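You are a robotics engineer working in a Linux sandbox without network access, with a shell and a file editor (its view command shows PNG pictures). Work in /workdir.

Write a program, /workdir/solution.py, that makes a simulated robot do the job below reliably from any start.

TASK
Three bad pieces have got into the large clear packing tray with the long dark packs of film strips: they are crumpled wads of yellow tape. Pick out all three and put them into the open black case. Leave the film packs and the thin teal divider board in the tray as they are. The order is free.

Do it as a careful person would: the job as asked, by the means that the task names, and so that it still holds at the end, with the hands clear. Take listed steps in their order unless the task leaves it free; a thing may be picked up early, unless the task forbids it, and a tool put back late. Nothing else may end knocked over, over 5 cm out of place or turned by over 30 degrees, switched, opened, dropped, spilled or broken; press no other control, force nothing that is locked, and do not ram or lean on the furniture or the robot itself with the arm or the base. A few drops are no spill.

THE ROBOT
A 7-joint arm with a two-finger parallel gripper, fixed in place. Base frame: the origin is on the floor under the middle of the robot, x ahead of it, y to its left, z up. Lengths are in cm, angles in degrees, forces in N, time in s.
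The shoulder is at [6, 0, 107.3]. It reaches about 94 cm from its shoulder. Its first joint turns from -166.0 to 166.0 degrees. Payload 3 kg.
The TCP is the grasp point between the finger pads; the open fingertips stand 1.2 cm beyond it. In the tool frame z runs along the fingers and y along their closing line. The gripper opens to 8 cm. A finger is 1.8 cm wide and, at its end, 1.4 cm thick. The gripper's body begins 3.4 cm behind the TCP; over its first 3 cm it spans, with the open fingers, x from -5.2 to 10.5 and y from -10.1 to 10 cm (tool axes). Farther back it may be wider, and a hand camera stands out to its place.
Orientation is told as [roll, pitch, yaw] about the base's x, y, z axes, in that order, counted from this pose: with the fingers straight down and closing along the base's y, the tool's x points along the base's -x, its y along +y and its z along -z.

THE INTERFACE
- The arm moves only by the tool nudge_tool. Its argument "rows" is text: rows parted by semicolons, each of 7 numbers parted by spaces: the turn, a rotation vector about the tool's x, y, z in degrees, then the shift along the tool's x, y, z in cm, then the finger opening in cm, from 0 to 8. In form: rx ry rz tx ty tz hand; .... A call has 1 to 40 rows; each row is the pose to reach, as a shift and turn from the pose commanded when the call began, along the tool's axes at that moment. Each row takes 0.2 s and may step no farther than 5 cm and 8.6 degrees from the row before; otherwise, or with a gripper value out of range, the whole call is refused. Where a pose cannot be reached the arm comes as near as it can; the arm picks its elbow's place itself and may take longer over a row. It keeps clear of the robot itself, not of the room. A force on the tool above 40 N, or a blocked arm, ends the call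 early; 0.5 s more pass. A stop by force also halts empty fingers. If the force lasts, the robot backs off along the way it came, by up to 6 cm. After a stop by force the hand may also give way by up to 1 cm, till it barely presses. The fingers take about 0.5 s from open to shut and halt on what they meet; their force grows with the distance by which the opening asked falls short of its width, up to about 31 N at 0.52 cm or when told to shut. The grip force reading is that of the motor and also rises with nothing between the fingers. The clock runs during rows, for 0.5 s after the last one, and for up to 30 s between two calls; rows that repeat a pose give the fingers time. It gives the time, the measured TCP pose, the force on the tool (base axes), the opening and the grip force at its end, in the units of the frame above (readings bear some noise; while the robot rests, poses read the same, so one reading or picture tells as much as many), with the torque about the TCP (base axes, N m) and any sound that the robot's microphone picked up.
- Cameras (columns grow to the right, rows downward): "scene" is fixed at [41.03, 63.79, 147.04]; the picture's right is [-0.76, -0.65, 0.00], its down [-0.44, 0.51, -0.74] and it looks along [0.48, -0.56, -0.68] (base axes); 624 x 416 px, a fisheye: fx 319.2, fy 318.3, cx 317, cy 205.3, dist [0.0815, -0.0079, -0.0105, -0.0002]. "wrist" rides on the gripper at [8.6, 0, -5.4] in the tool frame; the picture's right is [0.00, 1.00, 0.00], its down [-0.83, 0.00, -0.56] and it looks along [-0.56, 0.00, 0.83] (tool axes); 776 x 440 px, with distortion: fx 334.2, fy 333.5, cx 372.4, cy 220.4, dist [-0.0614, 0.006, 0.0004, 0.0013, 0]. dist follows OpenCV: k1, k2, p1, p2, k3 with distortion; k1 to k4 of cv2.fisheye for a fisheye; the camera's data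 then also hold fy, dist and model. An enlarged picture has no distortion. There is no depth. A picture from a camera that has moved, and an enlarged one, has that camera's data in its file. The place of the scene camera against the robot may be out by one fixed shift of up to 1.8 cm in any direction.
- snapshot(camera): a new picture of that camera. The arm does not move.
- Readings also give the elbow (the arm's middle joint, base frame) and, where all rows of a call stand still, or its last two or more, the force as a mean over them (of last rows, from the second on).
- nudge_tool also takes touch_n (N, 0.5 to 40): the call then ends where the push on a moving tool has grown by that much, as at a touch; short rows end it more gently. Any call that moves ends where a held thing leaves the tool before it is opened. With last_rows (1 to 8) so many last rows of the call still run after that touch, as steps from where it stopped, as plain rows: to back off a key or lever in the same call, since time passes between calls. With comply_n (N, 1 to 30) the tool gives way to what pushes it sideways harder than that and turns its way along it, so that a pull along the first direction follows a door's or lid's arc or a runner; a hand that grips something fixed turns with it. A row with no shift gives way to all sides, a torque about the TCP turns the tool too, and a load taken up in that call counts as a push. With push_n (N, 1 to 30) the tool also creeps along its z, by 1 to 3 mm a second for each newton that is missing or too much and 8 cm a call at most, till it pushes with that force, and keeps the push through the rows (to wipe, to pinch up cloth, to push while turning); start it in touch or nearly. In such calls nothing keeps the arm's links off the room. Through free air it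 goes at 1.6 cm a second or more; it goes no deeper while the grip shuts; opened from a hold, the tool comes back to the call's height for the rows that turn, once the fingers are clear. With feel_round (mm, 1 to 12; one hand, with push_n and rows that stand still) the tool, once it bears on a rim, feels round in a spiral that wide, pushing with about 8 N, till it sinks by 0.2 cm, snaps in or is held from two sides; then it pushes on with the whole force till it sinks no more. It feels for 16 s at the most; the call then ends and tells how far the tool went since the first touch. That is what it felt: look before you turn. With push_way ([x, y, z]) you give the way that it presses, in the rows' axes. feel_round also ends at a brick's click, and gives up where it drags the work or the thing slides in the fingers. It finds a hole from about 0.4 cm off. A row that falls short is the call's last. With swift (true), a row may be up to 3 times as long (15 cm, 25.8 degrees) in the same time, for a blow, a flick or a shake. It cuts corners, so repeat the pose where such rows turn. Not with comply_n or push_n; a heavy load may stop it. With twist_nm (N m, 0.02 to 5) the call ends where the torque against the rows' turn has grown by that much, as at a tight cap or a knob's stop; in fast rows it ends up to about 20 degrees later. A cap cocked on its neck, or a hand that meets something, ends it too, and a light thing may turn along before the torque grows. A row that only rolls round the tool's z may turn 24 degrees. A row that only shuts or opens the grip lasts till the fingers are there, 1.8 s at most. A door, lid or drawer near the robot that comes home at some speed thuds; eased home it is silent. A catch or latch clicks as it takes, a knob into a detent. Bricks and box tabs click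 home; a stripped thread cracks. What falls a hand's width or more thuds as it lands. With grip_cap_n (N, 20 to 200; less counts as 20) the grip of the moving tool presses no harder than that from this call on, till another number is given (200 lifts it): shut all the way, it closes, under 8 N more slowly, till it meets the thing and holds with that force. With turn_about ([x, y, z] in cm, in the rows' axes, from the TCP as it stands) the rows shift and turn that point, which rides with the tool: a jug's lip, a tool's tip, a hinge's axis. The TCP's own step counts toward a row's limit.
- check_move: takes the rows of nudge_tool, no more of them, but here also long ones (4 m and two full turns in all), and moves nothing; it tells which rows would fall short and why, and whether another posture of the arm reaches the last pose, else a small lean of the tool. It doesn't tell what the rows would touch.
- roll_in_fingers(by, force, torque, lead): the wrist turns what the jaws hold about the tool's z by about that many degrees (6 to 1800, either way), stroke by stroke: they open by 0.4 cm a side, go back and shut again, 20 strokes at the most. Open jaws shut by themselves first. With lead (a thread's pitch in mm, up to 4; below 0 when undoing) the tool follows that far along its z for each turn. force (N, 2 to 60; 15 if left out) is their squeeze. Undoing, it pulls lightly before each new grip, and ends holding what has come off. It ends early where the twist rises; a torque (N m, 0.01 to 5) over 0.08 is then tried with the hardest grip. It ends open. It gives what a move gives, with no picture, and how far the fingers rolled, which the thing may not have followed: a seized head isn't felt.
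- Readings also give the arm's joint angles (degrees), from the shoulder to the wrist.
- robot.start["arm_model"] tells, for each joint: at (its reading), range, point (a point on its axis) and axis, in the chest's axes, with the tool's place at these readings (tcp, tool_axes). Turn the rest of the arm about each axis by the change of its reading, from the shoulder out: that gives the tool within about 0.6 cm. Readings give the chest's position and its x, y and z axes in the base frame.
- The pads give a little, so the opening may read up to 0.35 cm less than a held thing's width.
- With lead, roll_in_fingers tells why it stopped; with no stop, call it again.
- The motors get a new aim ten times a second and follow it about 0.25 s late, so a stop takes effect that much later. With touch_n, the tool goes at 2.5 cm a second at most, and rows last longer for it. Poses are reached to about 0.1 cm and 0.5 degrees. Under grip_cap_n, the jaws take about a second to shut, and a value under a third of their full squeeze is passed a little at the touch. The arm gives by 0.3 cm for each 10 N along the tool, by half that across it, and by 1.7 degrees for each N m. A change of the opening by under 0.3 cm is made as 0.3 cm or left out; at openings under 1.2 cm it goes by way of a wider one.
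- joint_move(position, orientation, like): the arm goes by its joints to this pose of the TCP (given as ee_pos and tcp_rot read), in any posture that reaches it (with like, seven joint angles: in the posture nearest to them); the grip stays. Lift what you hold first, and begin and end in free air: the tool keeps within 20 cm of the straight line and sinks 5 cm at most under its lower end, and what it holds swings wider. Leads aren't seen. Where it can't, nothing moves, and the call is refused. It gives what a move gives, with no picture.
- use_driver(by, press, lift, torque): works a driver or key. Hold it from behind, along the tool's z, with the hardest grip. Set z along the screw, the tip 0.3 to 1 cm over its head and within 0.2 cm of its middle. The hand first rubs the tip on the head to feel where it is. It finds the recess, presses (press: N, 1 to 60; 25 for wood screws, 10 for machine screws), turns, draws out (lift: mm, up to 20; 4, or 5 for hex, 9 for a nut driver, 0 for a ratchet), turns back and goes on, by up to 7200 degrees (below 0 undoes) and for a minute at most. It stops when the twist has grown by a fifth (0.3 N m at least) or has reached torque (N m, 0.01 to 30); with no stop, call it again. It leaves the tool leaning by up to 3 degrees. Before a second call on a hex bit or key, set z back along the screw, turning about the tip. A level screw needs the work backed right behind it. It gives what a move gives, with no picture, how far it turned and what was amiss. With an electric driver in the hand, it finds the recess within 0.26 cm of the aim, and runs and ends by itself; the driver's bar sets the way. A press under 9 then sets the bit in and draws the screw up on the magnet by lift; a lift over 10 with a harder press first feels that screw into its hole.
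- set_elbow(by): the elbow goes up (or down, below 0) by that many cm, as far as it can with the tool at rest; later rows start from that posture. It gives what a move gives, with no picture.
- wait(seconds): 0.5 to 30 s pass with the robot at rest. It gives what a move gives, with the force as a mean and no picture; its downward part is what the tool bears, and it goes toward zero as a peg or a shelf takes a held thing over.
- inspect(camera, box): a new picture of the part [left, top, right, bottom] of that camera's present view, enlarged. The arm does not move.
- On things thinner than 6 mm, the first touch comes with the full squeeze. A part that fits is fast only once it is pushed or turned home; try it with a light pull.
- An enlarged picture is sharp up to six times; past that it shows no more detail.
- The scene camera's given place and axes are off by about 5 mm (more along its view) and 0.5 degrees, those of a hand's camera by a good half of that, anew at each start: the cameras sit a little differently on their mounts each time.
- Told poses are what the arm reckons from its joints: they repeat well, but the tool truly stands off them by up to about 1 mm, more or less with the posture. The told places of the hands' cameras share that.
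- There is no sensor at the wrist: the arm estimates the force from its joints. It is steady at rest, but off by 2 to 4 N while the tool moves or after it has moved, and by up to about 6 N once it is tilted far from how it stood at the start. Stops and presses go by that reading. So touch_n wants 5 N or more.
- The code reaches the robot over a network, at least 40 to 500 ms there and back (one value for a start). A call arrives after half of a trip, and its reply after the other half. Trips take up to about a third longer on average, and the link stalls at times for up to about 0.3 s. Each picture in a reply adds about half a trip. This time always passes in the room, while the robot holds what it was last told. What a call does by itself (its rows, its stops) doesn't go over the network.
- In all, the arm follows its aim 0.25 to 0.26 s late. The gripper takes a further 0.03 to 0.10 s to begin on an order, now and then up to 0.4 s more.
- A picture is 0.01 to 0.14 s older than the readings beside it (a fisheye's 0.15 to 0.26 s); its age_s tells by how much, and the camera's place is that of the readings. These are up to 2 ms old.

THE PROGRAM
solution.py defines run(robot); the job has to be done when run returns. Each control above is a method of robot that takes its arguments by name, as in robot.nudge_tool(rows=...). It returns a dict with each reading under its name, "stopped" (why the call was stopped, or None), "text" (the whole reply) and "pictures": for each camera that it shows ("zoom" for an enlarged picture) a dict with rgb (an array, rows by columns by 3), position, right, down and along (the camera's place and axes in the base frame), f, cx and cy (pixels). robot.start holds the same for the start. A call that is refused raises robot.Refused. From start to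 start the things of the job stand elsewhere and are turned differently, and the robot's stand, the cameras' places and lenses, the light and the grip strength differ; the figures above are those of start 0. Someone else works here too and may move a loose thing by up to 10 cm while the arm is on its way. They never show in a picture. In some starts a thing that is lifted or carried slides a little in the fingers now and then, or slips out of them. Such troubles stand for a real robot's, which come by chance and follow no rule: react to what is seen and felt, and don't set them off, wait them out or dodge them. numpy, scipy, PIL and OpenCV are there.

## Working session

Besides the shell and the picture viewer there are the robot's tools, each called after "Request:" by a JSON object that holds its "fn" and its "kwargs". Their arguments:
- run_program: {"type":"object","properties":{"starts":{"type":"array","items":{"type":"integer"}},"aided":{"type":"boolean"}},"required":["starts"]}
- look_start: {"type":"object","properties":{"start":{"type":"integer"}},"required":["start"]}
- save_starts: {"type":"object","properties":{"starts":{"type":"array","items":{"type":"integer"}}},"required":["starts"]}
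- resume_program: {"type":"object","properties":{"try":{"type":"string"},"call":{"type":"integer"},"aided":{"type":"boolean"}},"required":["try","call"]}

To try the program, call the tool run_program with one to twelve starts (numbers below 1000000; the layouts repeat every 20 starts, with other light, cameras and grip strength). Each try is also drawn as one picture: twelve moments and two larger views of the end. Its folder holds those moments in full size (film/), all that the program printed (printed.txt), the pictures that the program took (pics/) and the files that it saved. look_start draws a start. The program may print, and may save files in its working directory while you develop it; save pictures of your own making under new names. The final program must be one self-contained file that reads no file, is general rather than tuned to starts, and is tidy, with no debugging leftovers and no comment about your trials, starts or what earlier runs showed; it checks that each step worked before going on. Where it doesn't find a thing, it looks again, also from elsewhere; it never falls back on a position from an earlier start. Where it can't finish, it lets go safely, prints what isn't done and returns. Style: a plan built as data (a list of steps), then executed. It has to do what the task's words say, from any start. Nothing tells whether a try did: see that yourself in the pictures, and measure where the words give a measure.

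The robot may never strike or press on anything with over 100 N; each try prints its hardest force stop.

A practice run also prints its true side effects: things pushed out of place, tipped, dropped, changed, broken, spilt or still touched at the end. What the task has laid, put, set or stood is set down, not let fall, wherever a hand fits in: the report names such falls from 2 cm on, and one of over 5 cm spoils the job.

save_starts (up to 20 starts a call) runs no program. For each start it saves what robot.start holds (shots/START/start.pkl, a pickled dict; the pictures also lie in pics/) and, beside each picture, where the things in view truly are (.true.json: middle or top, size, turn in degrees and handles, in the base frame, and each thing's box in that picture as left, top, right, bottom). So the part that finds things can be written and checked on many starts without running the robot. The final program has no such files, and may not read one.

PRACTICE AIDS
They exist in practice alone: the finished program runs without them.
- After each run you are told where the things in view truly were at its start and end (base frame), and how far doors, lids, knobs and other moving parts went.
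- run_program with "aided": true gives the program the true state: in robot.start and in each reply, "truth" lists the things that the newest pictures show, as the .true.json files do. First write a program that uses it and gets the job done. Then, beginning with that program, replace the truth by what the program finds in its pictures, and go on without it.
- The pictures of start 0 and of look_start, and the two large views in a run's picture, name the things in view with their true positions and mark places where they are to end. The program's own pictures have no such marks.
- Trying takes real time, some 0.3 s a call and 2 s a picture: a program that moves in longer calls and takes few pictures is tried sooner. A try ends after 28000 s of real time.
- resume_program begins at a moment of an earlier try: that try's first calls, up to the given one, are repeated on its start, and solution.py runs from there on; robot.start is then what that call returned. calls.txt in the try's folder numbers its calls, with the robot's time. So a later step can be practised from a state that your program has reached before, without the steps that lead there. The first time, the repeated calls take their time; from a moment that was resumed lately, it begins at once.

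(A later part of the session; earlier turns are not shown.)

View /workdir/dev/m_wrist0.png

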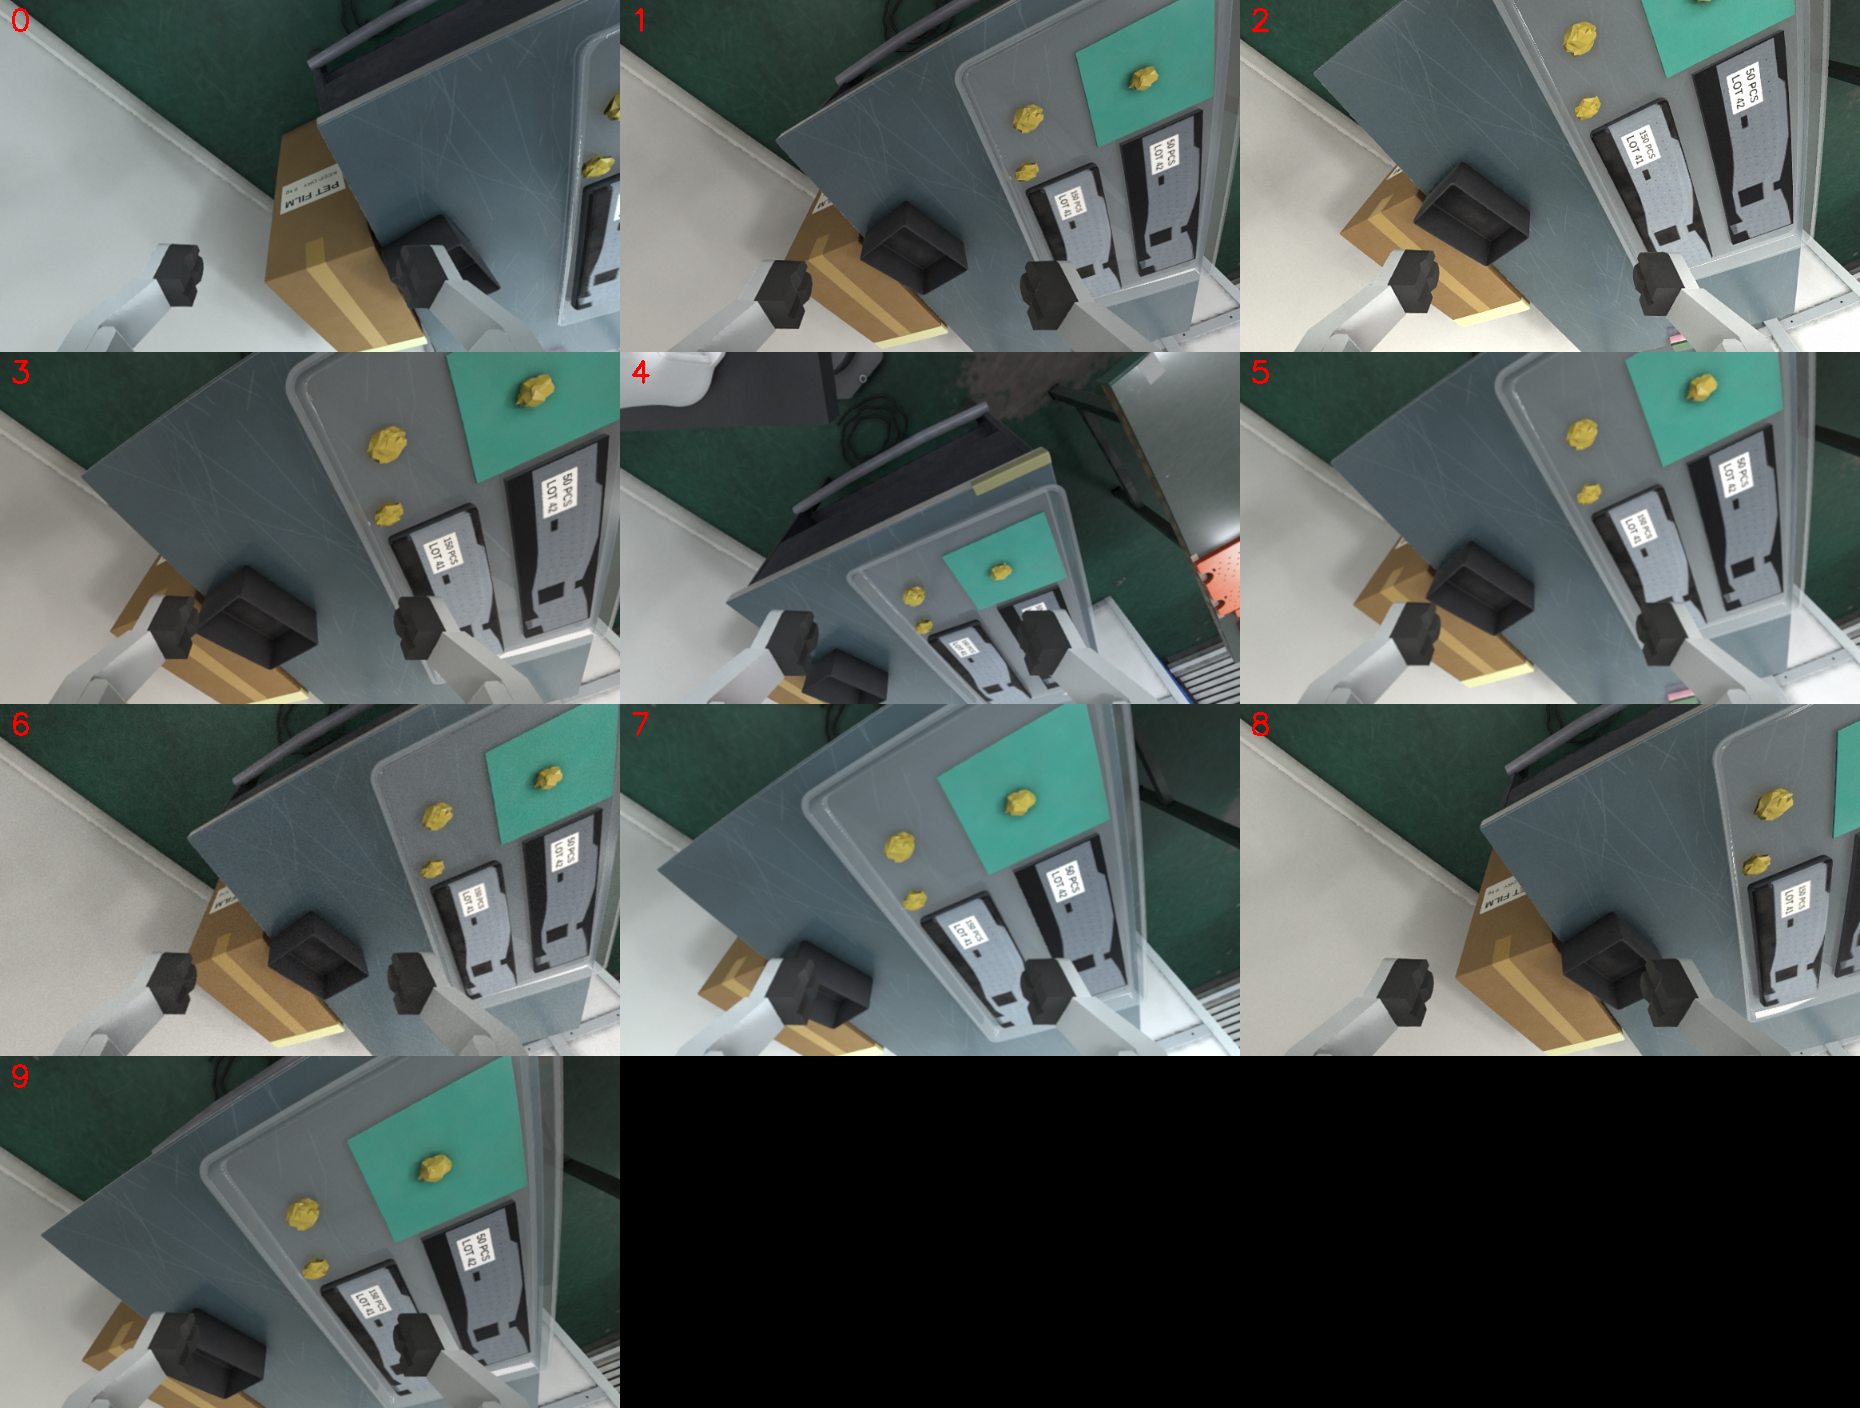

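Request:
{"fn": "look_start", "kwargs": {"start": 21}}

```text
time_s: 0.0
ee_pos: [38.66, -6.47, 109.58]
tcp_rot: [0.1, 0.1, 0.0]
ft_force: [0.0, 0.0, 0.0]
torque: [0.0, 0.0, 0.0]
gripper_width: 8.0
gripper_force: 0.0
joint angles: [-6.2, -40.5, -4.4, 151.9, -3.0, 68.7, -8.5]
elbow: [-8.31, 0.9, 136.7]
chest position: [0.0, -0.0, 107.29]
chest axes: [[1.0, 0.0004, 0.0], [-0.0004, 1.0, 0.0], [0.0, 0.0, 1.0]]
pictures: runs/002_start21/pics/000_scene.png, runs/002_start21/pics/000_wrist.png
```

View /workdir/runs/002_start21/pics/000_wrist.png

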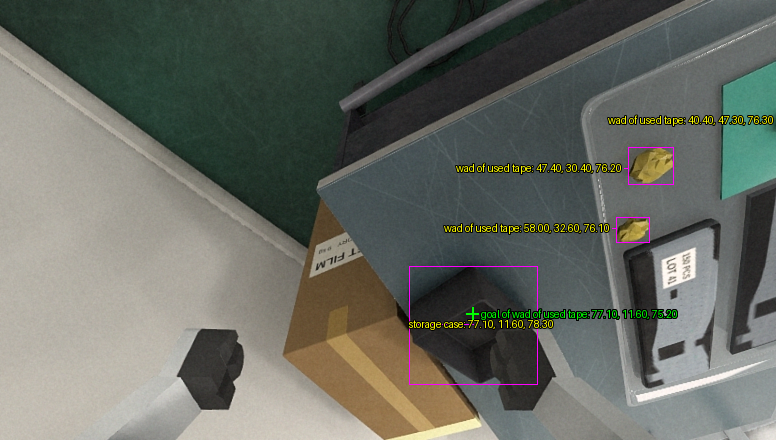

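```bash
cd /workdir; ls -R runs; python3 -c "
import pickle,json,numpy as np
for i in range(20):
    s=pickle.load(open(f'shots/{i}/start.pkl','rb'))
    p=s['pictures']['wrist']
    print(i,np.round(p['position']-s['ee_pos'],2),p['along'],p['right'],p['f'],p['cx'],p['cy'],p['dist'],p['rgb'].shape)
"
```

```text
runs:
002_start21

runs/002_start21:
pics

runs/002_start21/pics:
000_scene.json
000_scene.png
000_wrist.json
000_wrist.png
0 [-8.52 -0.04  5.52] [ 0.5635 -0.0014 -0.8261] [ 0.0011  1.     -0.001 ] 334.2 372.4 220.4 [-0.0614  0.006   0.0004  0.0013  0.    ] (440, 776, 3)
1 [-8.53 -0.08  5.55] [ 5.618e-01  5.000e-04 -8.273e-01] [-1.4e-03  1.0e+00 -2.0e-04] 334.2 372.4 220.4 [-0.0614  0.006   0.0004  0.0013  0.    ] (440, 776, 3)
2 [-8.64  0.09  5.5 ] [ 5.615e-01  8.000e-04 -8.275e-01] [-1.2e-03  1.0e+00  3.0e-04] 334.2 372.4 220.4 [-0.0614  0.006   0.0004  0.0013  0.    ] (440, 776, 3)
3 [-8.67  0.1   5.55] [ 5.621e-01  1.000e-04 -8.271e-01] [-4.e-04  1.e+00 -2.e-04] 334.2 372.4 220.4 [-0.0614  0.006   0.0004  0.0013  0.    ] (440, 776, 3)
4 [-8.56  0.08  5.52] [ 5.623e-01 -8.000e-04 -8.269e-01] [ 8.e-04  1.e+00 -4.e-04] 334.2 372.4 220.4 [-0.0614  0.006   0.0004  0.0013  0.    ] (440, 776, 3)
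5 [-8.51 -0.03  5.57] [ 5.619e-01  3.000e-04 -8.272e-01] [-3.e-04  1.e+00  1.e-04] 334.2 372.4 220.4 [-0.0614  0.006   0.0004  0.0013  0.    ] (440, 776, 3)
6 [-8.72  0.05  5.5 ] [ 5.632e-01 -5.000e-04 -8.264e-01] [-4.e-04  1.e+00 -9.e-04] 334.2 372.4 220.4 [-0.0614  0.006   0.0004  0.0013  0.    ] (440, 776, 3)
7 [-8.7   0.04  5.56] [ 5.632e-01  2.000e-04 -8.264e-01] [0.0025 1.     0.0019] 334.2 372.4 220.4 [-0.0614  0.006   0.0004  0.0013  0.    ] (440, 776, 3)
8 [-8.51 -0.02  5.53] [ 0.561  -0.001  -0.8278] [-5.0e-04  1.0e+00 -1.5e-03] 334.2 372.4 220.4 [-0.0614  0.006   0.0004  0.0013  0.    ] (440, 776, 3)
9 [-8.67 -0.06  5.54] [ 5.624e-01  1.000e-04 -8.268e-01] [-1.e-04  1.e+00  1.e-04] 334.2 372.4 220.4 [-0.0614  0.006   0.0004  0.0013  0.    ] (440, 776, 3)
10 [-8.6  -0.08  5.54] [ 5.622e-01  3.000e-04 -8.271e-01] [0.001 1.    0.001] 334.2 372.4 220.4 [-0.0614  0.006   0.0004  0.0013  0.    ] (440, 776, 3)
11 [-8.7   0.02  5.56] [ 0.5596 -0.0018 -0.8287] [-0.0024  1.     -0.0037] 334.2 372.4 220.4 [-0.0614  0.006   0.0004  0.0013  0.    ] (440, 776, 3)
12 [-8.53 -0.04  5.52] [ 0.5636  0.0025 -0.8261] [-0.0016  1.      0.0019] 334.2 372.4 220.4 [-0.0614  0.006   0.0004  0.0013  0.    ] (440, 776, 3)
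13 [-8.52  0.07  5.56] [ 5.613e-01  1.000e-04 -8.277e-01] [-1.5e-03  1.0e+00 -9.0e-04] 334.2 372.4 220.4 [-0.0614  0.006   0.0004  0.0013  0.    ] (440, 776, 3)
14 [-8.7  -0.08  5.56] [ 5.616e-01 -8.000e-04 -8.274e-01] [-8.0e-04  1.0e+00 -1.5e-03] 334.2 372.4 220.4 [-0.0614  0.006   0.0004  0.0013  0.    ] (440, 776, 3)
15 [-8.51  0.07  5.56] [ 0.561  -0.0011 -0.8278] [ 7.e-04  1.e+00 -9.e-04] 334.2 372.4 220.4 [-0.0614  0.006   0.0004  0.0013  0.    ] (440, 776, 3)
16 [-8.59 -0.11  5.54] [ 0.5619  0.0012 -0.8273] [-1.0e-04  1.0e+00  1.4e-03] 334.2 372.4 220.4 [-0.0614  0.006   0.0004  0.0013  0.    ] (440, 776, 3)
17 [-8.64 -0.07  5.52] [ 0.5622  0.     -0.827 ] [-5.e-04  1.e+00 -3.e-04] 334.2 372.4 220.4 [-0.0614  0.006   0.0004  0.0013  0.    ] (440, 776, 3)
18 [-8.49 -0.02  5.55] [ 5.613e-01  7.000e-04 -8.276e-01] [3.e-04 1.e+00 1.e-03] 334.2 372.4 220.4 [-0.0614  0.006   0.0004  0.0013  0.    ] (440, 776, 3)
19 [-8.66  0.08  5.59] [ 0.5623  0.0019 -0.8269] [-2.8e-03  1.0e+00  4.0e-04] 334.2 372.4 220.4 [-0.0614  0.006   0.0004  0.0013  0.    ] (440, 776, 3)
```

```bash
cd /workdir; cat > dev/base.py <<'E'
import numpy as np, cv2, time
from scipy.spatial.transform import Rotation as Rot
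DOWN=np.diag([-1.,1.,-1.])
def ori(yaw=0,pitch=0,roll=0):
    # pitch/roll about the yawed axes
    return Rot.from_euler('xyz',[roll,pitch,yaw],degrees=True).as_matrix()@DOWN
class Arm:
    def __init__(s,robot):
        s.r=robot; s.last=robot.start; s.hand=8.0
    @property
    def p(s): return np.array(s.last['ee_pos'],float)
    @property
    def R(s): return Rot.from_euler('xyz',s.last['tcp_rot'],degrees=True).as_matrix()@DOWN
    def rows(s,way,step=4.0,turn=7.5):
        p0,R0=s.p,s.R; p,R=p0,R0; out=[]
        for q,Q,h in way:
            q=np.array(q,float)
            rv=Rot.from_matrix(R.T@Q).as_rotvec()
            n=max(1,int(np.ceil(max(np.linalg.norm(q-p)/step,np.degrees(np.linalg.norm(rv))/turn))))
            for i in range(1,n+1):
                Ri=R@Rot.from_rotvec(rv*i/n).as_matrix(); pi=p+(q-p)*i/n
                out.append(' '.join('%.3f'%v for v in [*Rot.from_matrix(R0.T@Ri).as_rotvec(degrees=True),*(R0.T@(pi-p0)),h]))
            p,R=q,Q
        return out
    def go(s,p,R=None,hand=None,step=4.0,**k):
        if R is None: R=s.R
        if hand is not None: s.hand=hand
        rows=s.rows([(p,R,s.hand)],step)
        s.last=s.r.nudge_tool(rows=';'.join(rows),**k)
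        l=s.last
        print('go',np.round(p,2),'->',l['ee_pos'],l['tcp_rot'],'F',l['ft_force'],'w',l['gripper_width'],l['gripper_force'],'stop',l['stopped'],'t',l['time_s'],list(l.get('pictures',{})))
        return l
E
cat dev/base.py > solution.py; cat >> solution.py <<'E'
def run(robot):
    a=Arm(robot)
    l=a.go([48,28,118],ori(0,15))
    print(l['text']); print(l.keys())
    print(l.get('truth'))
    a.go([48,42,112],ori(0,30))
    a.go([58,32,105],ori(0,30))
    a.go([58,32,95],ori(0,0))
    a.go([54,36,88],ori(-45,0))
    a.go([54,36,88],ori(45,0))
    a.go([42,45,88],ori(45,0))
    a.go([70,18,105],ori(0,20))
    a.go([76,14,95],ori(-45,0))
    print(robot.check_move(rows='0 0 0 -10 10 17 8')['text'])
    a.go([76,14,105],ori(-45,20))
E
```

```text
(no output)
```

Request:
{"fn": "run_program", "kwargs": {"starts": [5], "aided": true}}

```text
start 5: the program ran to its end; ended at 20 s after 11 calls; force stops 0; side effects: none; picture: runs/003_start5/film.png
truly, at the start (base frame, cm): wad of used tape middle [47.4, 30.4, 76.2], turned -45.0 degrees; storage case middle [80.6, 11.3, 78.3], turned 45.0 degrees; wad of used tape middle [40.4, 47.3, 76.3], turned -45.0 degrees; wad of used tape middle [58.0, 32.6, 76.1], turned -45.0 degrees
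truly, at the end (base frame, cm): wad of used tape middle [47.4, 30.4, 76.2], turned -45.0 degrees; storage case middle [80.6, 11.3, 78.3], turned 45.0 degrees; wad of used tape middle [40.4, 47.3, 76.3], turned -45.0 degrees; wad of used tape middle [58.0, 32.6, 76.1], turned -45.0 degrees
go [ 48  28 118] -> [47.92, 27.97, 118.02] [0.0, 15.0, 0.1] F [-1.9, -0.7, 0.9] w 8.01 0.1 stop None t 1.1 []
time_s: 1.1
ee_pos: [47.92, 27.97, 118.02]
tcp_rot: [0.0, 15.0, 0.1]
ft_force: [-1.9, -0.7, 0.9]
torque: [0.0, -0.32, 0.04]
gripper_width: 8.01
gripper_force: 0.1
joint angles: [31.0, -2.1, -0.4, 103.0, 7.5, 92.0, 29.9]
elbow: [12.1, 3.6, 139.2]
joints allow a turn about the tool's z of: [80.0, -230.0]
chest position: [-0.0, -0.01, 107.29]
chest axes: [[1.0, 0.0, 0.0001], [0.0, 1.0, 0.0], [-0.0001, 0.0, 1.0]]
dict_keys(['stopped', 'text', 'time_s', 'ee_pos', 'tcp_rot', 'ft_force', 'torque', 'gripper_width', 'gripper_force', 'joint angles', 'elbow', "joints allow a turn about the tool's z of", 'chest position', 'chest axes', 'truth', 'pictures'])
[{'name': 'wad of used tape', 'centre': [47.4, 30.4, 76.2], 'size': [5.4, 4.3, 2.7], 'yaw': -45.0, 'tilt': 0, 'foot_top_z': [74.9, 77.6]}, {'name': 'storage case', 'centre': [80.6, 11.3, 78.3], 'size': [19.0, 14.0, 7.6], 'yaw': 45.0, 'tilt': 0, 'foot_top_z': [74.5, 82.1]}, {'name': 'wad of used tape', 'centre': [40.4, 47.3, 76.3], 'size': [4.5, 3.6, 2.2], 'yaw': -45.0, 'tilt': 0, 'foot_top_z': [75.2, 77.4]}, {'name': 'wad of used tape', 'centre': [58.0, 32.6, 76.1], 'size': [4.9, 3.6, 2.5], 'yaw': -45.0, 'tilt': 0, 'foot_top_z': [74.9, 77.4]}]
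go [ 48  42 112] -> [48.08, 41.97, 112.03] [0.0, 30.1, 0.0] F [-0.2, -0.6, 1.8] w 8.01 0.1 stop None t 2.6 []
go [ 58  32 105] -> [58.02, 32.0, 104.96] [0.3, 30.2, 0.0] F [-0.5, -0.3, 2.9] w 8.01 0.0 stop None t 4.1 []
go [58 32 95] -> [58.01, 32.04, 95.03] [-0.4, -0.3, 0.3] F [-0.6, 1.1, 0.3] w 8.01 0.1 stop None t 6.0 []
go [54 36 88] -> [54.06, 35.95, 88.04] [0.1, 0.3, -45.2] F [-0.1, 0.8, 1.6] w 8.01 0.1 stop None t 8.1 []
go [54 36 88] -> [54.01, 36.0, 87.98] [-0.4, -0.1, 45.0] F [-0.1, 0.8, -1.1] w 8.01 0.2 stop None t 11.4 []
go [42 45 88] -> [41.95, 45.07, 88.09] [0.1, 0.1, 45.0] F [0.4, 0.3, -0.6] w 8.01 0.1 stop None t 13.0 []
go [ 70  18 105] -> [69.98, 17.93, 104.89] [0.2, 20.0, 0.1] F [-0.4, -0.3, 2.4] w 8.01 0.1 stop None t 15.9 []
go [76 14 95] -> [75.99, 13.92, 94.98] [-0.2, 0.1, -45.4] F [-0.1, 1.4, 0.7] w 8.01 0.1 stop None t 18.0 []
would fall short: row 1 (row 1: the arm is stretched; short by 7.3 cm and 0.0 degrees; no clear posture reaches the last pose from here)
go [ 76  14 105] -> [75.95, 14.19, 104.96] [0.2, 19.7, -44.5] F [-0.3, 0.1, 1.5] w 8.01 0.0 stop None t 20.4 []
```

```bash
cd /workdir; cat dev/base.py > solution.py; cat >> solution.py <<'E'
def run(robot):
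    a=Arm(robot)
    for p,o in [([48,28,118],ori(0,15)),([48,42,112],ori(0,30)),([58,32,105],ori(0,30)),([58,32,95],ori(0,0)),([54,36,88],ori(-45,0)),([54,36,88],ori(45,0)),([42,45,88],ori(45,0)),([70,18,105],ori(0,20)),([76,14,95],ori(-45,0)),([76,14,105],ori(-45,20))]:
        a.go(p,o)
        l=robot.snapshot(camera='wrist')
    print(l.keys(), l['text'])
    l=robot.inspect(camera='wrist',box=[200,50,560,300])
    print({k:(v if k!='rgb' else v.shape) for k,v in l['pictures']['zoom'].items()})
E
```

```text
(no output)
```

Request:
{"fn": "run_program", "kwargs": {"starts": [5], "aided": true}}

```text
start 5: the program ran to its end; ended at 24 s after 21 calls; force stops 0; side effects: none; picture: runs/004_start5/film.png
truly, at the start (base frame, cm): wad of used tape middle [47.4, 30.4, 76.2], turned -45.0 degrees; storage case middle [80.6, 11.3, 78.3], turned 45.0 degrees; wad of used tape middle [40.4, 47.3, 76.3], turned -45.0 degrees; wad of used tape middle [58.0, 32.6, 76.1], turned -45.0 degrees
truly, at the end (base frame, cm): wad of used tape middle [47.4, 30.4, 76.2], turned -45.0 degrees; storage case middle [80.6, 11.3, 78.3], turned 45.0 degrees; wad of used tape middle [40.4, 47.3, 76.3], turned -45.0 degrees; wad of used tape middle [58.0, 32.6, 76.1], turned -45.0 degrees
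go [ 48  28 118] -> [47.92, 27.98, 117.96] [0.0, 14.8, 0.1] F [-1.4, -0.6, 1.1] w 8.01 0.1 stop None t 1.1 []
go [ 48  42 112] -> [48.04, 42.06, 112.07] [-0.5, 30.2, -0.3] F [-1.1, 0.0, 1.4] w 8.01 0.1 stop None t 3.0 []
go [ 58  32 105] -> [58.01, 32.03, 104.94] [0.7, 30.1, 0.5] F [-1.0, -1.0, 3.0] w 8.01 0.1 stop None t 4.9 []
go [58 32 95] -> [57.99, 31.95, 94.99] [-0.3, -0.1, -0.3] F [0.0, 0.5, 0.8] w 8.01 0.0 stop None t 7.1 []
go [54 36 88] -> [54.02, 35.98, 87.98] [0.0, 0.2, -45.0] F [0.0, 0.5, 1.3] w 8.01 0.0 stop None t 9.6 []
go [54 36 88] -> [53.98, 35.98, 88.02] [-0.2, 0.2, 45.0] F [-0.3, 0.4, 0.6] w 8.01 0.0 stop None t 13.3 []
go [42 45 88] -> [42.0, 44.94, 88.06] [-0.1, -0.6, 45.0] F [0.7, 0.6, 0.5] w 8.01 0.0 stop None t 15.2 []
go [ 70  18 105] -> [70.19, 18.11, 104.86] [0.1, 20.4, 0.2] F [0.2, 0.2, 1.5] w 8.01 0.1 stop None t 18.5 []
go [76 14 95] -> [76.0, 14.0, 94.97] [-0.3, -0.1, -45.2] F [-1.2, -0.1, 1.1] w 8.01 0.1 stop None t 21.0 []
go [ 76  14 105] -> [76.0, 14.02, 104.94] [0.4, 19.7, -44.8] F [0.2, 0.9, 0.8] w 8.01 0.1 stop None t 22.7 []
dict_keys(['stopped', 'text', 'taken', 'truth', 'pictures']) taken
{'position': array([ 71.65,  18.34, 113.13]), 'right': array([0.7073, 0.7069, 0.0056]), 'down': array([ 0.6839, -0.6863,  0.2477]), 'along': array([ 0.179 , -0.1713, -0.9689]), 'f': 572.2, 'cx': 374.9, 'cy': 303.0, 'age_s': 0.029, 'rgb': (443, 776, 3)}
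```

```bash
cd /workdir; ls runs/004_start5 runs/004_start5/pics; cat > dev/mo.py <<'E'
import sys,cv2,numpy as np
# usage: mo.py out cols scale files...
out,cols,sc=sys.argv[1],int(sys.argv[2]),float(sys.argv[3])
ims=[]
for f in sys.argv[4:]:
    im=cv2.imread(f); 
    im=cv2.resize(im,(int(776*sc),int(440*sc)),interpolation=cv2.INTER_AREA)
    cv2.putText(im,'/'.join(f.split('/')[-3::2])[:-4],(5,15),0,0.5,(0,0,255),1); ims.append(im)
while len(ims)%cols: ims.append(np.zeros_like(ims[0]))
cv2.imwrite(out,np.vstack([np.hstack(ims[i:i+cols]) for i in range(0,len(ims),cols)]))
E
python3 dev/mo.py dev/a.png 2 1 $(ls runs/004_start5/pics/*wrist.png | tail -n 10 | sed -n '2,3p;5,10p')
```

```text
runs/004_start5:
calls.txt
film
film.png
pics
printed.txt
solution.py

runs/004_start5/pics:
000_scene.json
000_scene.png
000_wrist.json
000_wrist.png
002_wrist.json
002_wrist.png
004_wrist.json
004_wrist.png
006_wrist.json
006_wrist.png
009_wrist.json
009_wrist.png
011_wrist.json
011_wrist.png
014_wrist.json
014_wrist.png
016_wrist.json
016_wrist.png
019_wrist.json
019_wrist.png
021_wrist.json
021_wrist.png
023_wrist.json
023_wrist.png
024_zoom.json
024_zoom.png
```

View /workdir/dev/a.png

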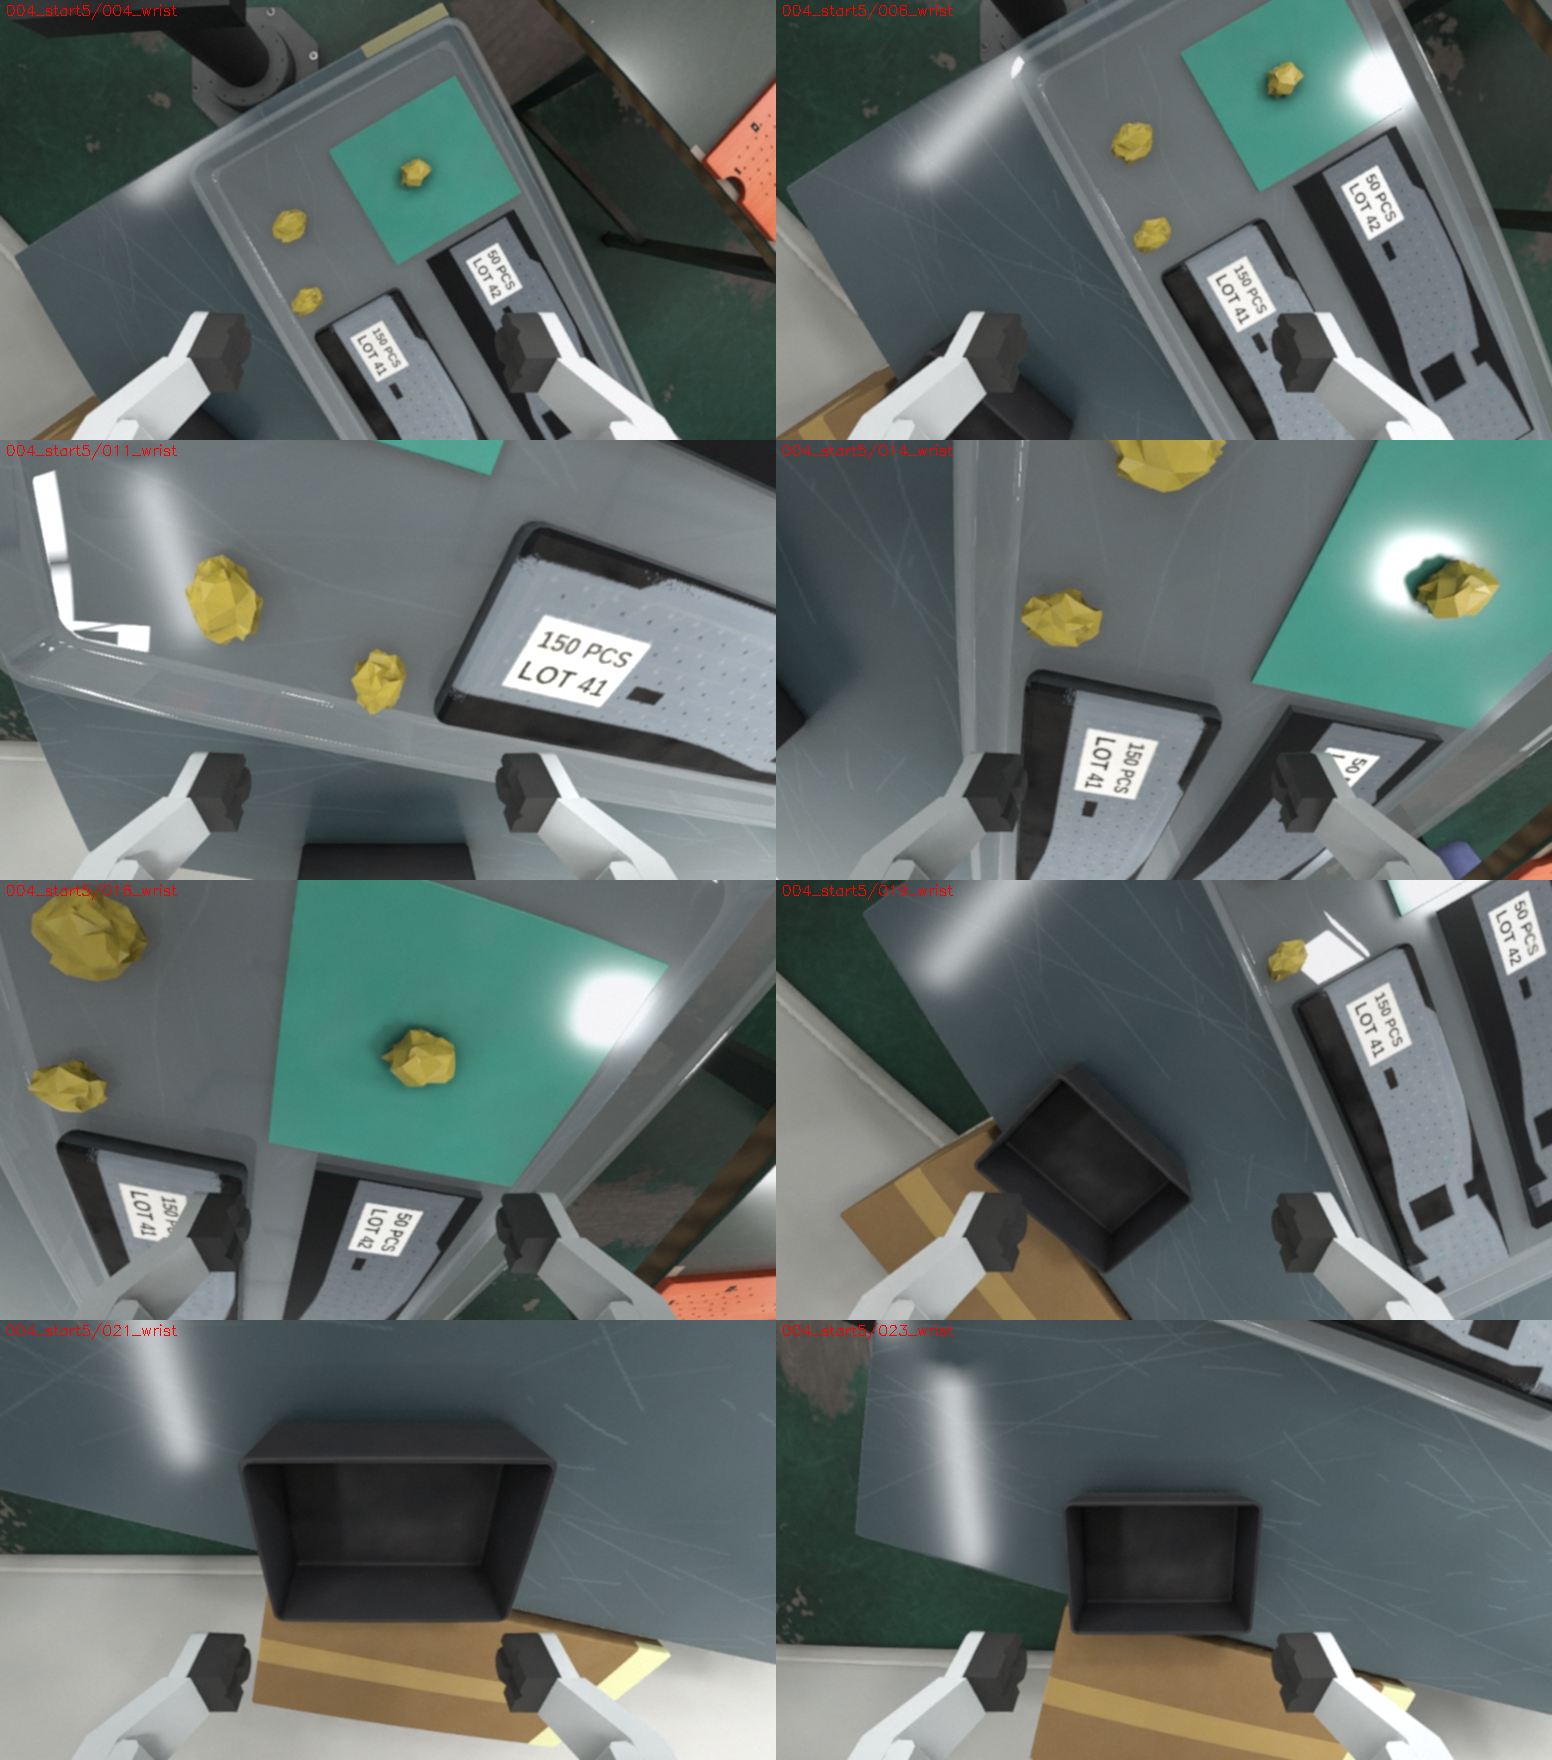

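```bash
cd /workdir; cat > dev/cam.py <<'E'
import numpy as np, cv2, json
def load(f):
    d=json.load(open(f[:-4]+'.json')); d={k:(np.array(v,float) if isinstance(v,list) else v) for k,v in d.items()}
    d['rgb']=cv2.imread(f)[:,:,::-1].copy(); return d
def K(c): return np.array([[c['f'],0,c['cx']],[0,c.get('fy',c['f']),c['cy']],[0,0,1.]])
def A(c): return np.array([c['right'],c['down'],c['along']])
def proj(c,P):
    q=(np.asarray(P,float).reshape(-1,3)-c['position'])@A(c).T
    return cv2.projectPoints(q,np.zeros(3),np.zeros(3),K(c),c.get('dist',np.zeros(5)))[0].reshape(-1,2)
def ray(c,uv):
    n=cv2.undistortPoints(np.array(uv,float).reshape(-1,1,2),K(c),c.get('dist',np.zeros(5))).reshape(-1,2)
    d=np.c_[n,np.ones(len(n))]@A(c); return d/np.linalg.norm(d,axis=1)[:,None]
def onz(c,uv,z):
    d=ray(c,uv); return c['position']+d*((z-c['position'][2])/d[:,2])[:,None]
def tri(obs):
    M=np.zeros((3,3));b=np.zeros(3)
    for c,uv in obs:
        d=ray(c,uv)[0];P=np.eye(3)-np.outer(d,d);M+=P;b+=P@c['position']
    return np.linalg.solve(M,b)
def ortho(c,o,ang,w,h,z,res=0.05):
    u=np.array([np.cos(np.radians(ang)),np.sin(np.radians(ang))]);v=np.array([u[1],-u[0]])
    X,Y=np.meshgrid(np.arange(-w/2,w/2,res),np.arange(-h/2,h/2,res))
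    P=np.c_[o+X.reshape(-1,1)*u+Y.reshape(-1,1)*v,np.full(X.size,z)]
    uv=proj(c,P).astype(np.float32).reshape(*X.shape,2)
    return cv2.remap(c['rgb'],uv[...,0],uv[...,1],cv2.INTER_LINEAR)
E
python3 - <<'E'
import sys; sys.path.insert(0,'dev')
from cam import *
L=lambda n: load(f'runs/004_start5/pics/{n:03d}_wrist.png')
c4,c6,c11,c14,c16,c19,c21,c23=[L(n) for n in (4,6,11,14,16,19,21,23)]
print('box corner',tri([(c19,(65,335)),(c21,(253,381))]))
print('box corner2',tri([(c21,(669,334)),(c23,(638,374))]))
print('case corner',tri([(c21,(241,143)),(c23,(289,186))]),tri([(c21,(556,143)),(c23,(486,186))]))
print('table corner',tri([(c4,(15,258)),(c6,(11,187)),(c19,(87,33)),(c23,(79,213))]))
print('teal',tri([(c4,(398,265)),(c6,(484,191)),(c14,(477,242)),(c16,(269,261))]))
print('label',tri([(c11,(502,256)),(c14,(299,349))]),tri([(c11,(543,175)),(c14,(382,301))]))
ims=[ortho(c,np.array([53,30.]),31,36,24,74.9) for c in (c4,c6,c11,c14,L(9),L(2))]
cv2.imwrite('dev/a.png',np.vstack([np.hstack(ims[i:i+2]) for i in (0,2,4)])[:,:,::-1])
E
```

```text
box corner [ 89.96411933 -24.42454154  74.77120017]
box corner2 [121.43898586  22.18036729  74.99876728]
case corner [69.53186172  9.7023593  82.21501129] [82.73668025 22.75292195 81.75489135]
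table corner [ 52.19643413 -13.69362747  74.31750571]
teal [52.88579504 45.21186472 75.12408237]
label [61.37320985 38.65315582 81.53944487] [60.24118958 42.95736573 77.31138149]
```

View /workdir/dev/a.png

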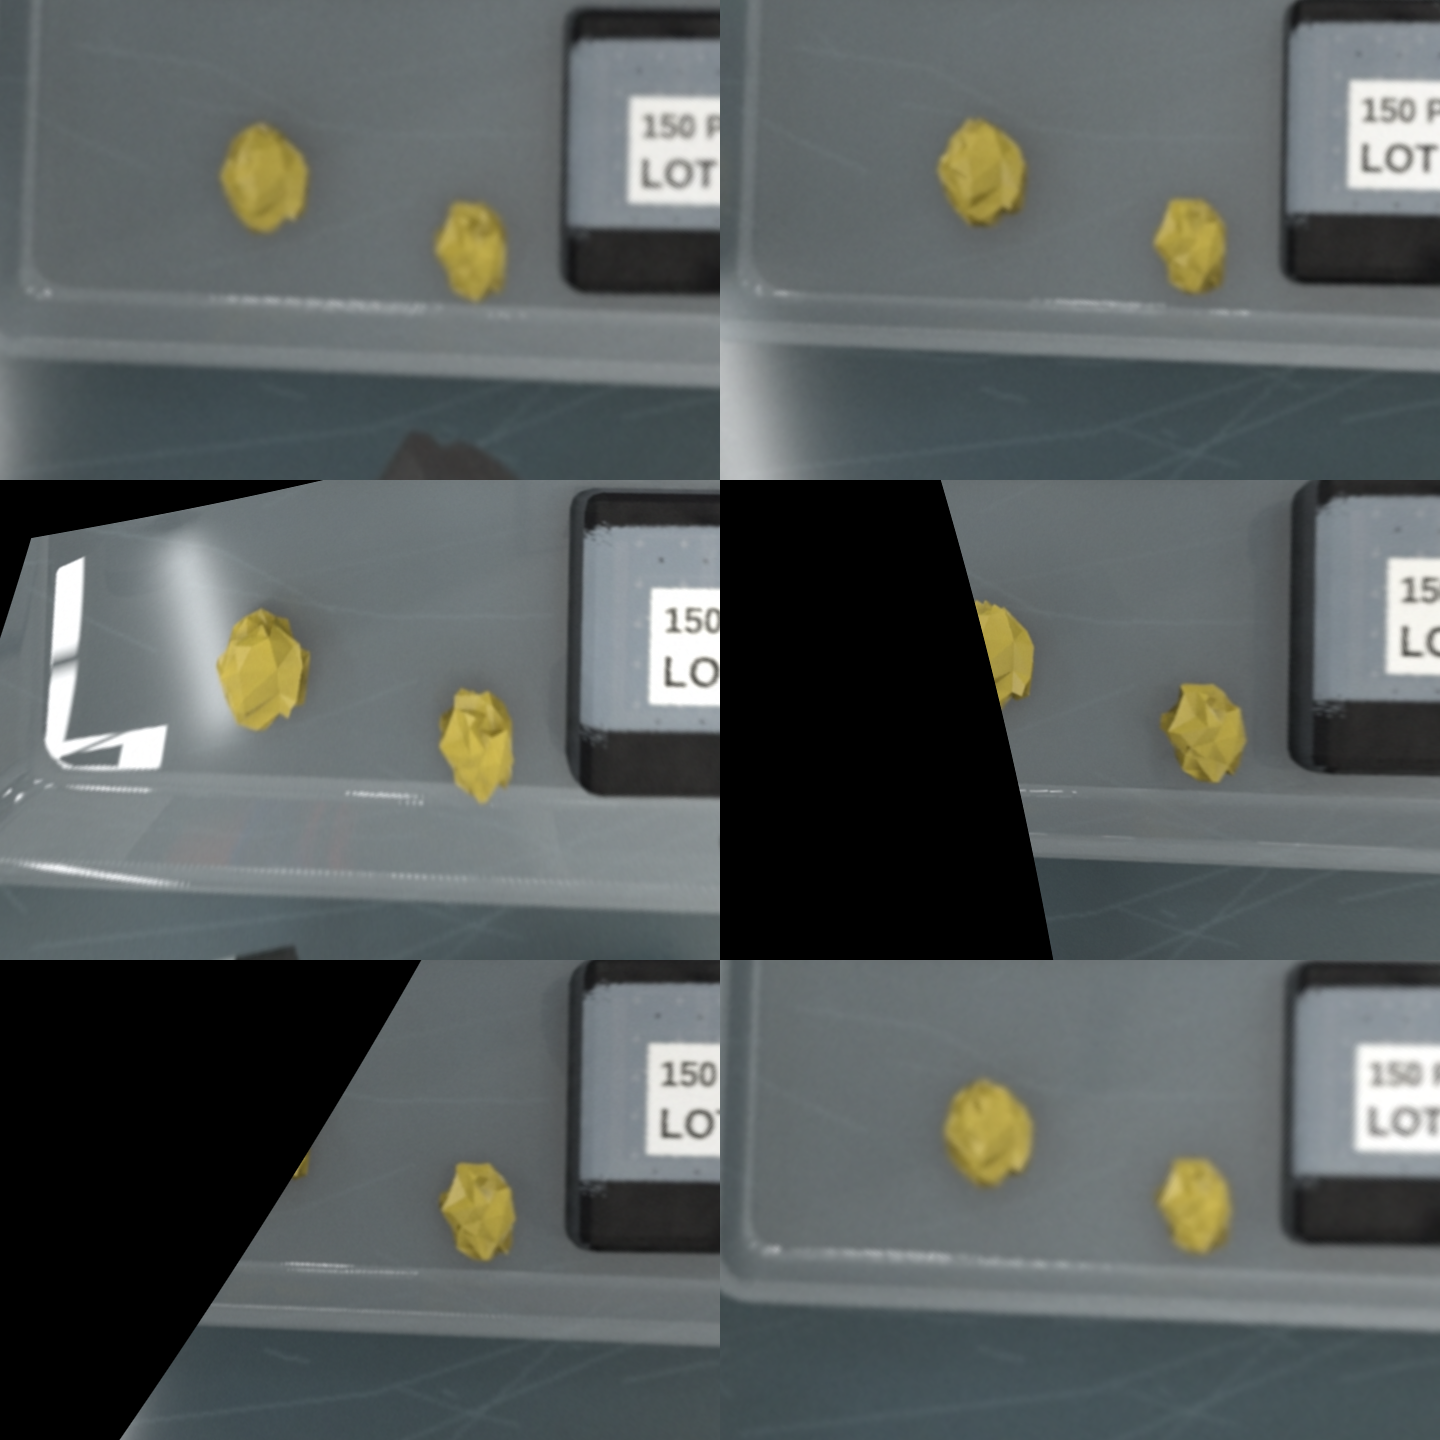

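```bash
cd /workdir; python3 - <<'E'
import sys; sys.path.insert(0,'dev')
from cam import *
L=lambda n: load(f'runs/004_start5/pics/{n:03d}_wrist.png')
o=np.array([53,30.]);ang=31
u=np.array([np.cos(np.radians(ang)),np.sin(np.radians(ang))]);v=np.array([u[1],-u[0]])
def fit(obs,ax):
    # coordinate seen on z=74.9 plane -> true coord, height
    M=[];b=[]
    for n,s in obs:
        c=L(n);cc=(c['position'][:2]-o)@ax;H=c['position'][2]-74.9
        M.append([1,(s-cc)/H]);b.append(s)
    return np.linalg.lstsq(np.array(M),np.array(b),rcond=None)[:2]
f=lambda px:(px-240)*.05
print('rim outer',fit([(4,f(381)),(6,f(367)),(11,f(905-480)),(14,f(863-480)),(9,f(1338-960)),(2,f(1324-960))],v))
g=lambda px:(px-360)*.05
print('label',fit([(4,g(629)),(6,g(1348-720)),(11,g(650)),(14,g(1386-720)),(9,g(645)),(2,g(1354-720))],u))
E
cat dev/base.py > solution.py; cat >> solution.py <<'E'
def run(robot):
    a=Arm(robot)
    a.go([58,32.6,95],ori(-59),hand=5.4)
    a.go([58,32.6,80],ori(-59)); robot.snapshot(camera='wrist')
    a.go([58,32.6,75],ori(-59),touch_n=6,step=0.4)
    print(robot.wait(seconds=0.5)['ft_force'])
    a.go([58,32.6,76.5],ori(-59)); robot.snapshot(camera='wrist')
    for w in (4.0,3.6,3.2,2.8,2.4,0):
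        a.go([58,32.6,76.5],ori(-59),hand=w,grip_cap_n=20)
    robot.snapshot(camera='wrist')
    a.go([58,32.6,88],ori(-59)); l=robot.snapshot(camera='wrist'); print(l['truth'])
    a.go([70,20,90],ori(-45)); l=robot.snapshot(camera='wrist')
    a.go([80.6,11.3,86],ori(-45)); l=robot.snapshot(camera='wrist')
    a.go([80.6,11.3,81],ori(-45))
    a.go([80.6,11.3,77],ori(-45),touch_n=6,step=0.4); l=robot.snapshot(camera='wrist'); print(l['truth'])
    a.go(a.p+[0,0,0.2],ori(-45),hand=5.5); l=robot.snapshot(camera='wrist'); print(l['truth'])
    a.go([78,13,92],ori(-45)); l=robot.snapshot(camera='wrist'); print(l['truth'])
E
```

```text
rim outer (array([5.636953  , 3.02857464]), array([0.02309656]))
label (array([12.55525385,  2.65545587]), array([0.05422885]))
```

Request:
{"fn": "run_program", "kwargs": {"starts": [5], "aided": true}}

```text
start 5: the program ran to its end; ended at 30 s after 27 calls; force stops 0; side effects: none; picture: runs/005_start5/film.png
truly, at the start (base frame, cm): wad of used tape middle [47.4, 30.4, 76.2], turned -45.0 degrees; storage case middle [80.6, 11.3, 78.3], turned 45.0 degrees; wad of used tape middle [40.4, 47.3, 76.3], turned -45.0 degrees; wad of used tape middle [58.0, 32.6, 76.1], turned -45.0 degrees
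truly, at the end (base frame, cm): wad of used tape middle [47.4, 30.4, 76.2], turned -45.0 degrees; storage case middle [80.7, 11.4, 78.3], turned 45.0 degrees; wad of used tape middle [40.4, 47.3, 76.3], turned -45.0 degrees; wad of used tape middle [80.5, 11.3, 76.1], turned -29.0 degrees; thick film pack middle [79.0, 50.7, 76.2]
ool changed by as much as was asked; the commanded pose now lies on the row's line, as far along as the tool got t 26.1 []
[{'name': 'wad of used tape', 'centre': [47.4, 30.4, 76.2], 'size': [5.4, 4.3, 2.7], 'yaw': -45.0, 'tilt': 0, 'foot_top_z': [74.9, 77.6]}, {'name': 'storage case', 'centre': [80.7, 11.4, 78.3], 'size': [19.0, 14.0, 7.6], 'yaw': 45.0, 'tilt': 0, 'foot_top_z': [74.5, 82.1]}, {'name': 'wad of used tape', 'centre': [40.4, 47.3, 76.3], 'size': [4.5, 3.6, 2.2], 'yaw': -45.0, 'tilt': 0, 'foot_top_z': [75.2, 77.4]}, {'name': 'wad of used tape', 'centre': [80.8, 11.4, 78.3], 'size': [4.9, 3.6, 2.5], 'yaw': -31.0, 'tilt': 1, 'foot_top_z': [77.1, 79.6]}, {'name': 'thick film pack', 'centre': [79.0, 50.7, 76.2], 'corners': [[95.2, 67.8, 76.2], [56.0, 45.1, 76.2], [62.7, 33.6, 76.1], [101.9, 56.3, 76.3]], 'top_z': 77.4}]
go [80.69 11.29 78.87] -> [80.59, 11.29, 78.91] [-0.2, -0.2, -45.0] F [0.5, 0.8, 0.6] w 5.51 0.0 stop None t 27.9 []
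[{'name': 'wad of used tape', 'centre': [47.4, 30.4, 76.2], 'size': [5.4, 4.3, 2.7], 'yaw': -45.0, 'tilt': 0, 'foot_top_z': [74.9, 77.6]}, {'name': 'storage case', 'centre': [80.7, 11.4, 78.3], 'size': [19.0, 14.0, 7.6], 'yaw': 45.0, 'tilt': 0, 'foot_top_z': [74.5, 82.1]}, {'name': 'wad of used tape', 'centre': [40.4, 47.3, 76.3], 'size': [4.5, 3.6, 2.2], 'yaw': -45.0, 'tilt': 0, 'foot_top_z': [75.2, 77.4]}, {'name': 'wad of used tape', 'centre': [80.5, 11.3, 76.1], 'size': [4.9, 3.6, 2.5], 'yaw': -29.0, 'tilt': 0, 'foot_top_z': [74.9, 77.4]}, {'name': 'thick film pack', 'centre': [79.0, 50.7, 76.2], 'corners': [[95.2, 67.8, 76.2], [56.0, 45.1, 76.2], [62.7, 33.6, 76.1], [101.9, 56.3, 76.3]], 'top_z': 77.4}]
go [78 13 92] -> [78.0, 12.96, 92.02] [0.1, 0.1, -45.1] F [0.3, -0.4, 1.6] w 5.51 0.1 stop None t 30.0 []
[{'name': 'wad of used tape', 'centre': [47.4, 30.4, 76.2], 'size': [5.4, 4.3, 2.7], 'yaw': -45.0, 'tilt': 0, 'foot_top_z': [74.9, 77.6]}, {'name': 'storage case', 'centre': [80.7, 11.4, 78.3], 'size': [19.0, 14.0, 7.6], 'yaw': 45.0, 'tilt': 0, 'foot_top_z': [74.5, 82.1]}, {'name': 'wad of used tape', 'centre': [40.4, 47.3, 76.3], 'size': [4.5, 3.6, 2.2], 'yaw': -45.0, 'tilt': 0, 'foot_top_z': [75.2, 77.4]}, {'name': 'wad of used tape', 'centre': [80.5, 11.3, 76.1], 'size': [4.9, 3.6, 2.5], 'yaw': -29.0, 'tilt': 0, 'foot_top_z': [74.9, 77.4]}, {'name': 'thick film pack', 'centre': [79.0, 50.7, 76.2], 'corners': [[95.2, 67.8, 76.2], [56.0, 45.1, 76.2], [62.7, 33.6, 76.1], [101.9, 56.3, 76.3]], 'top_z': 77.4}]
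```

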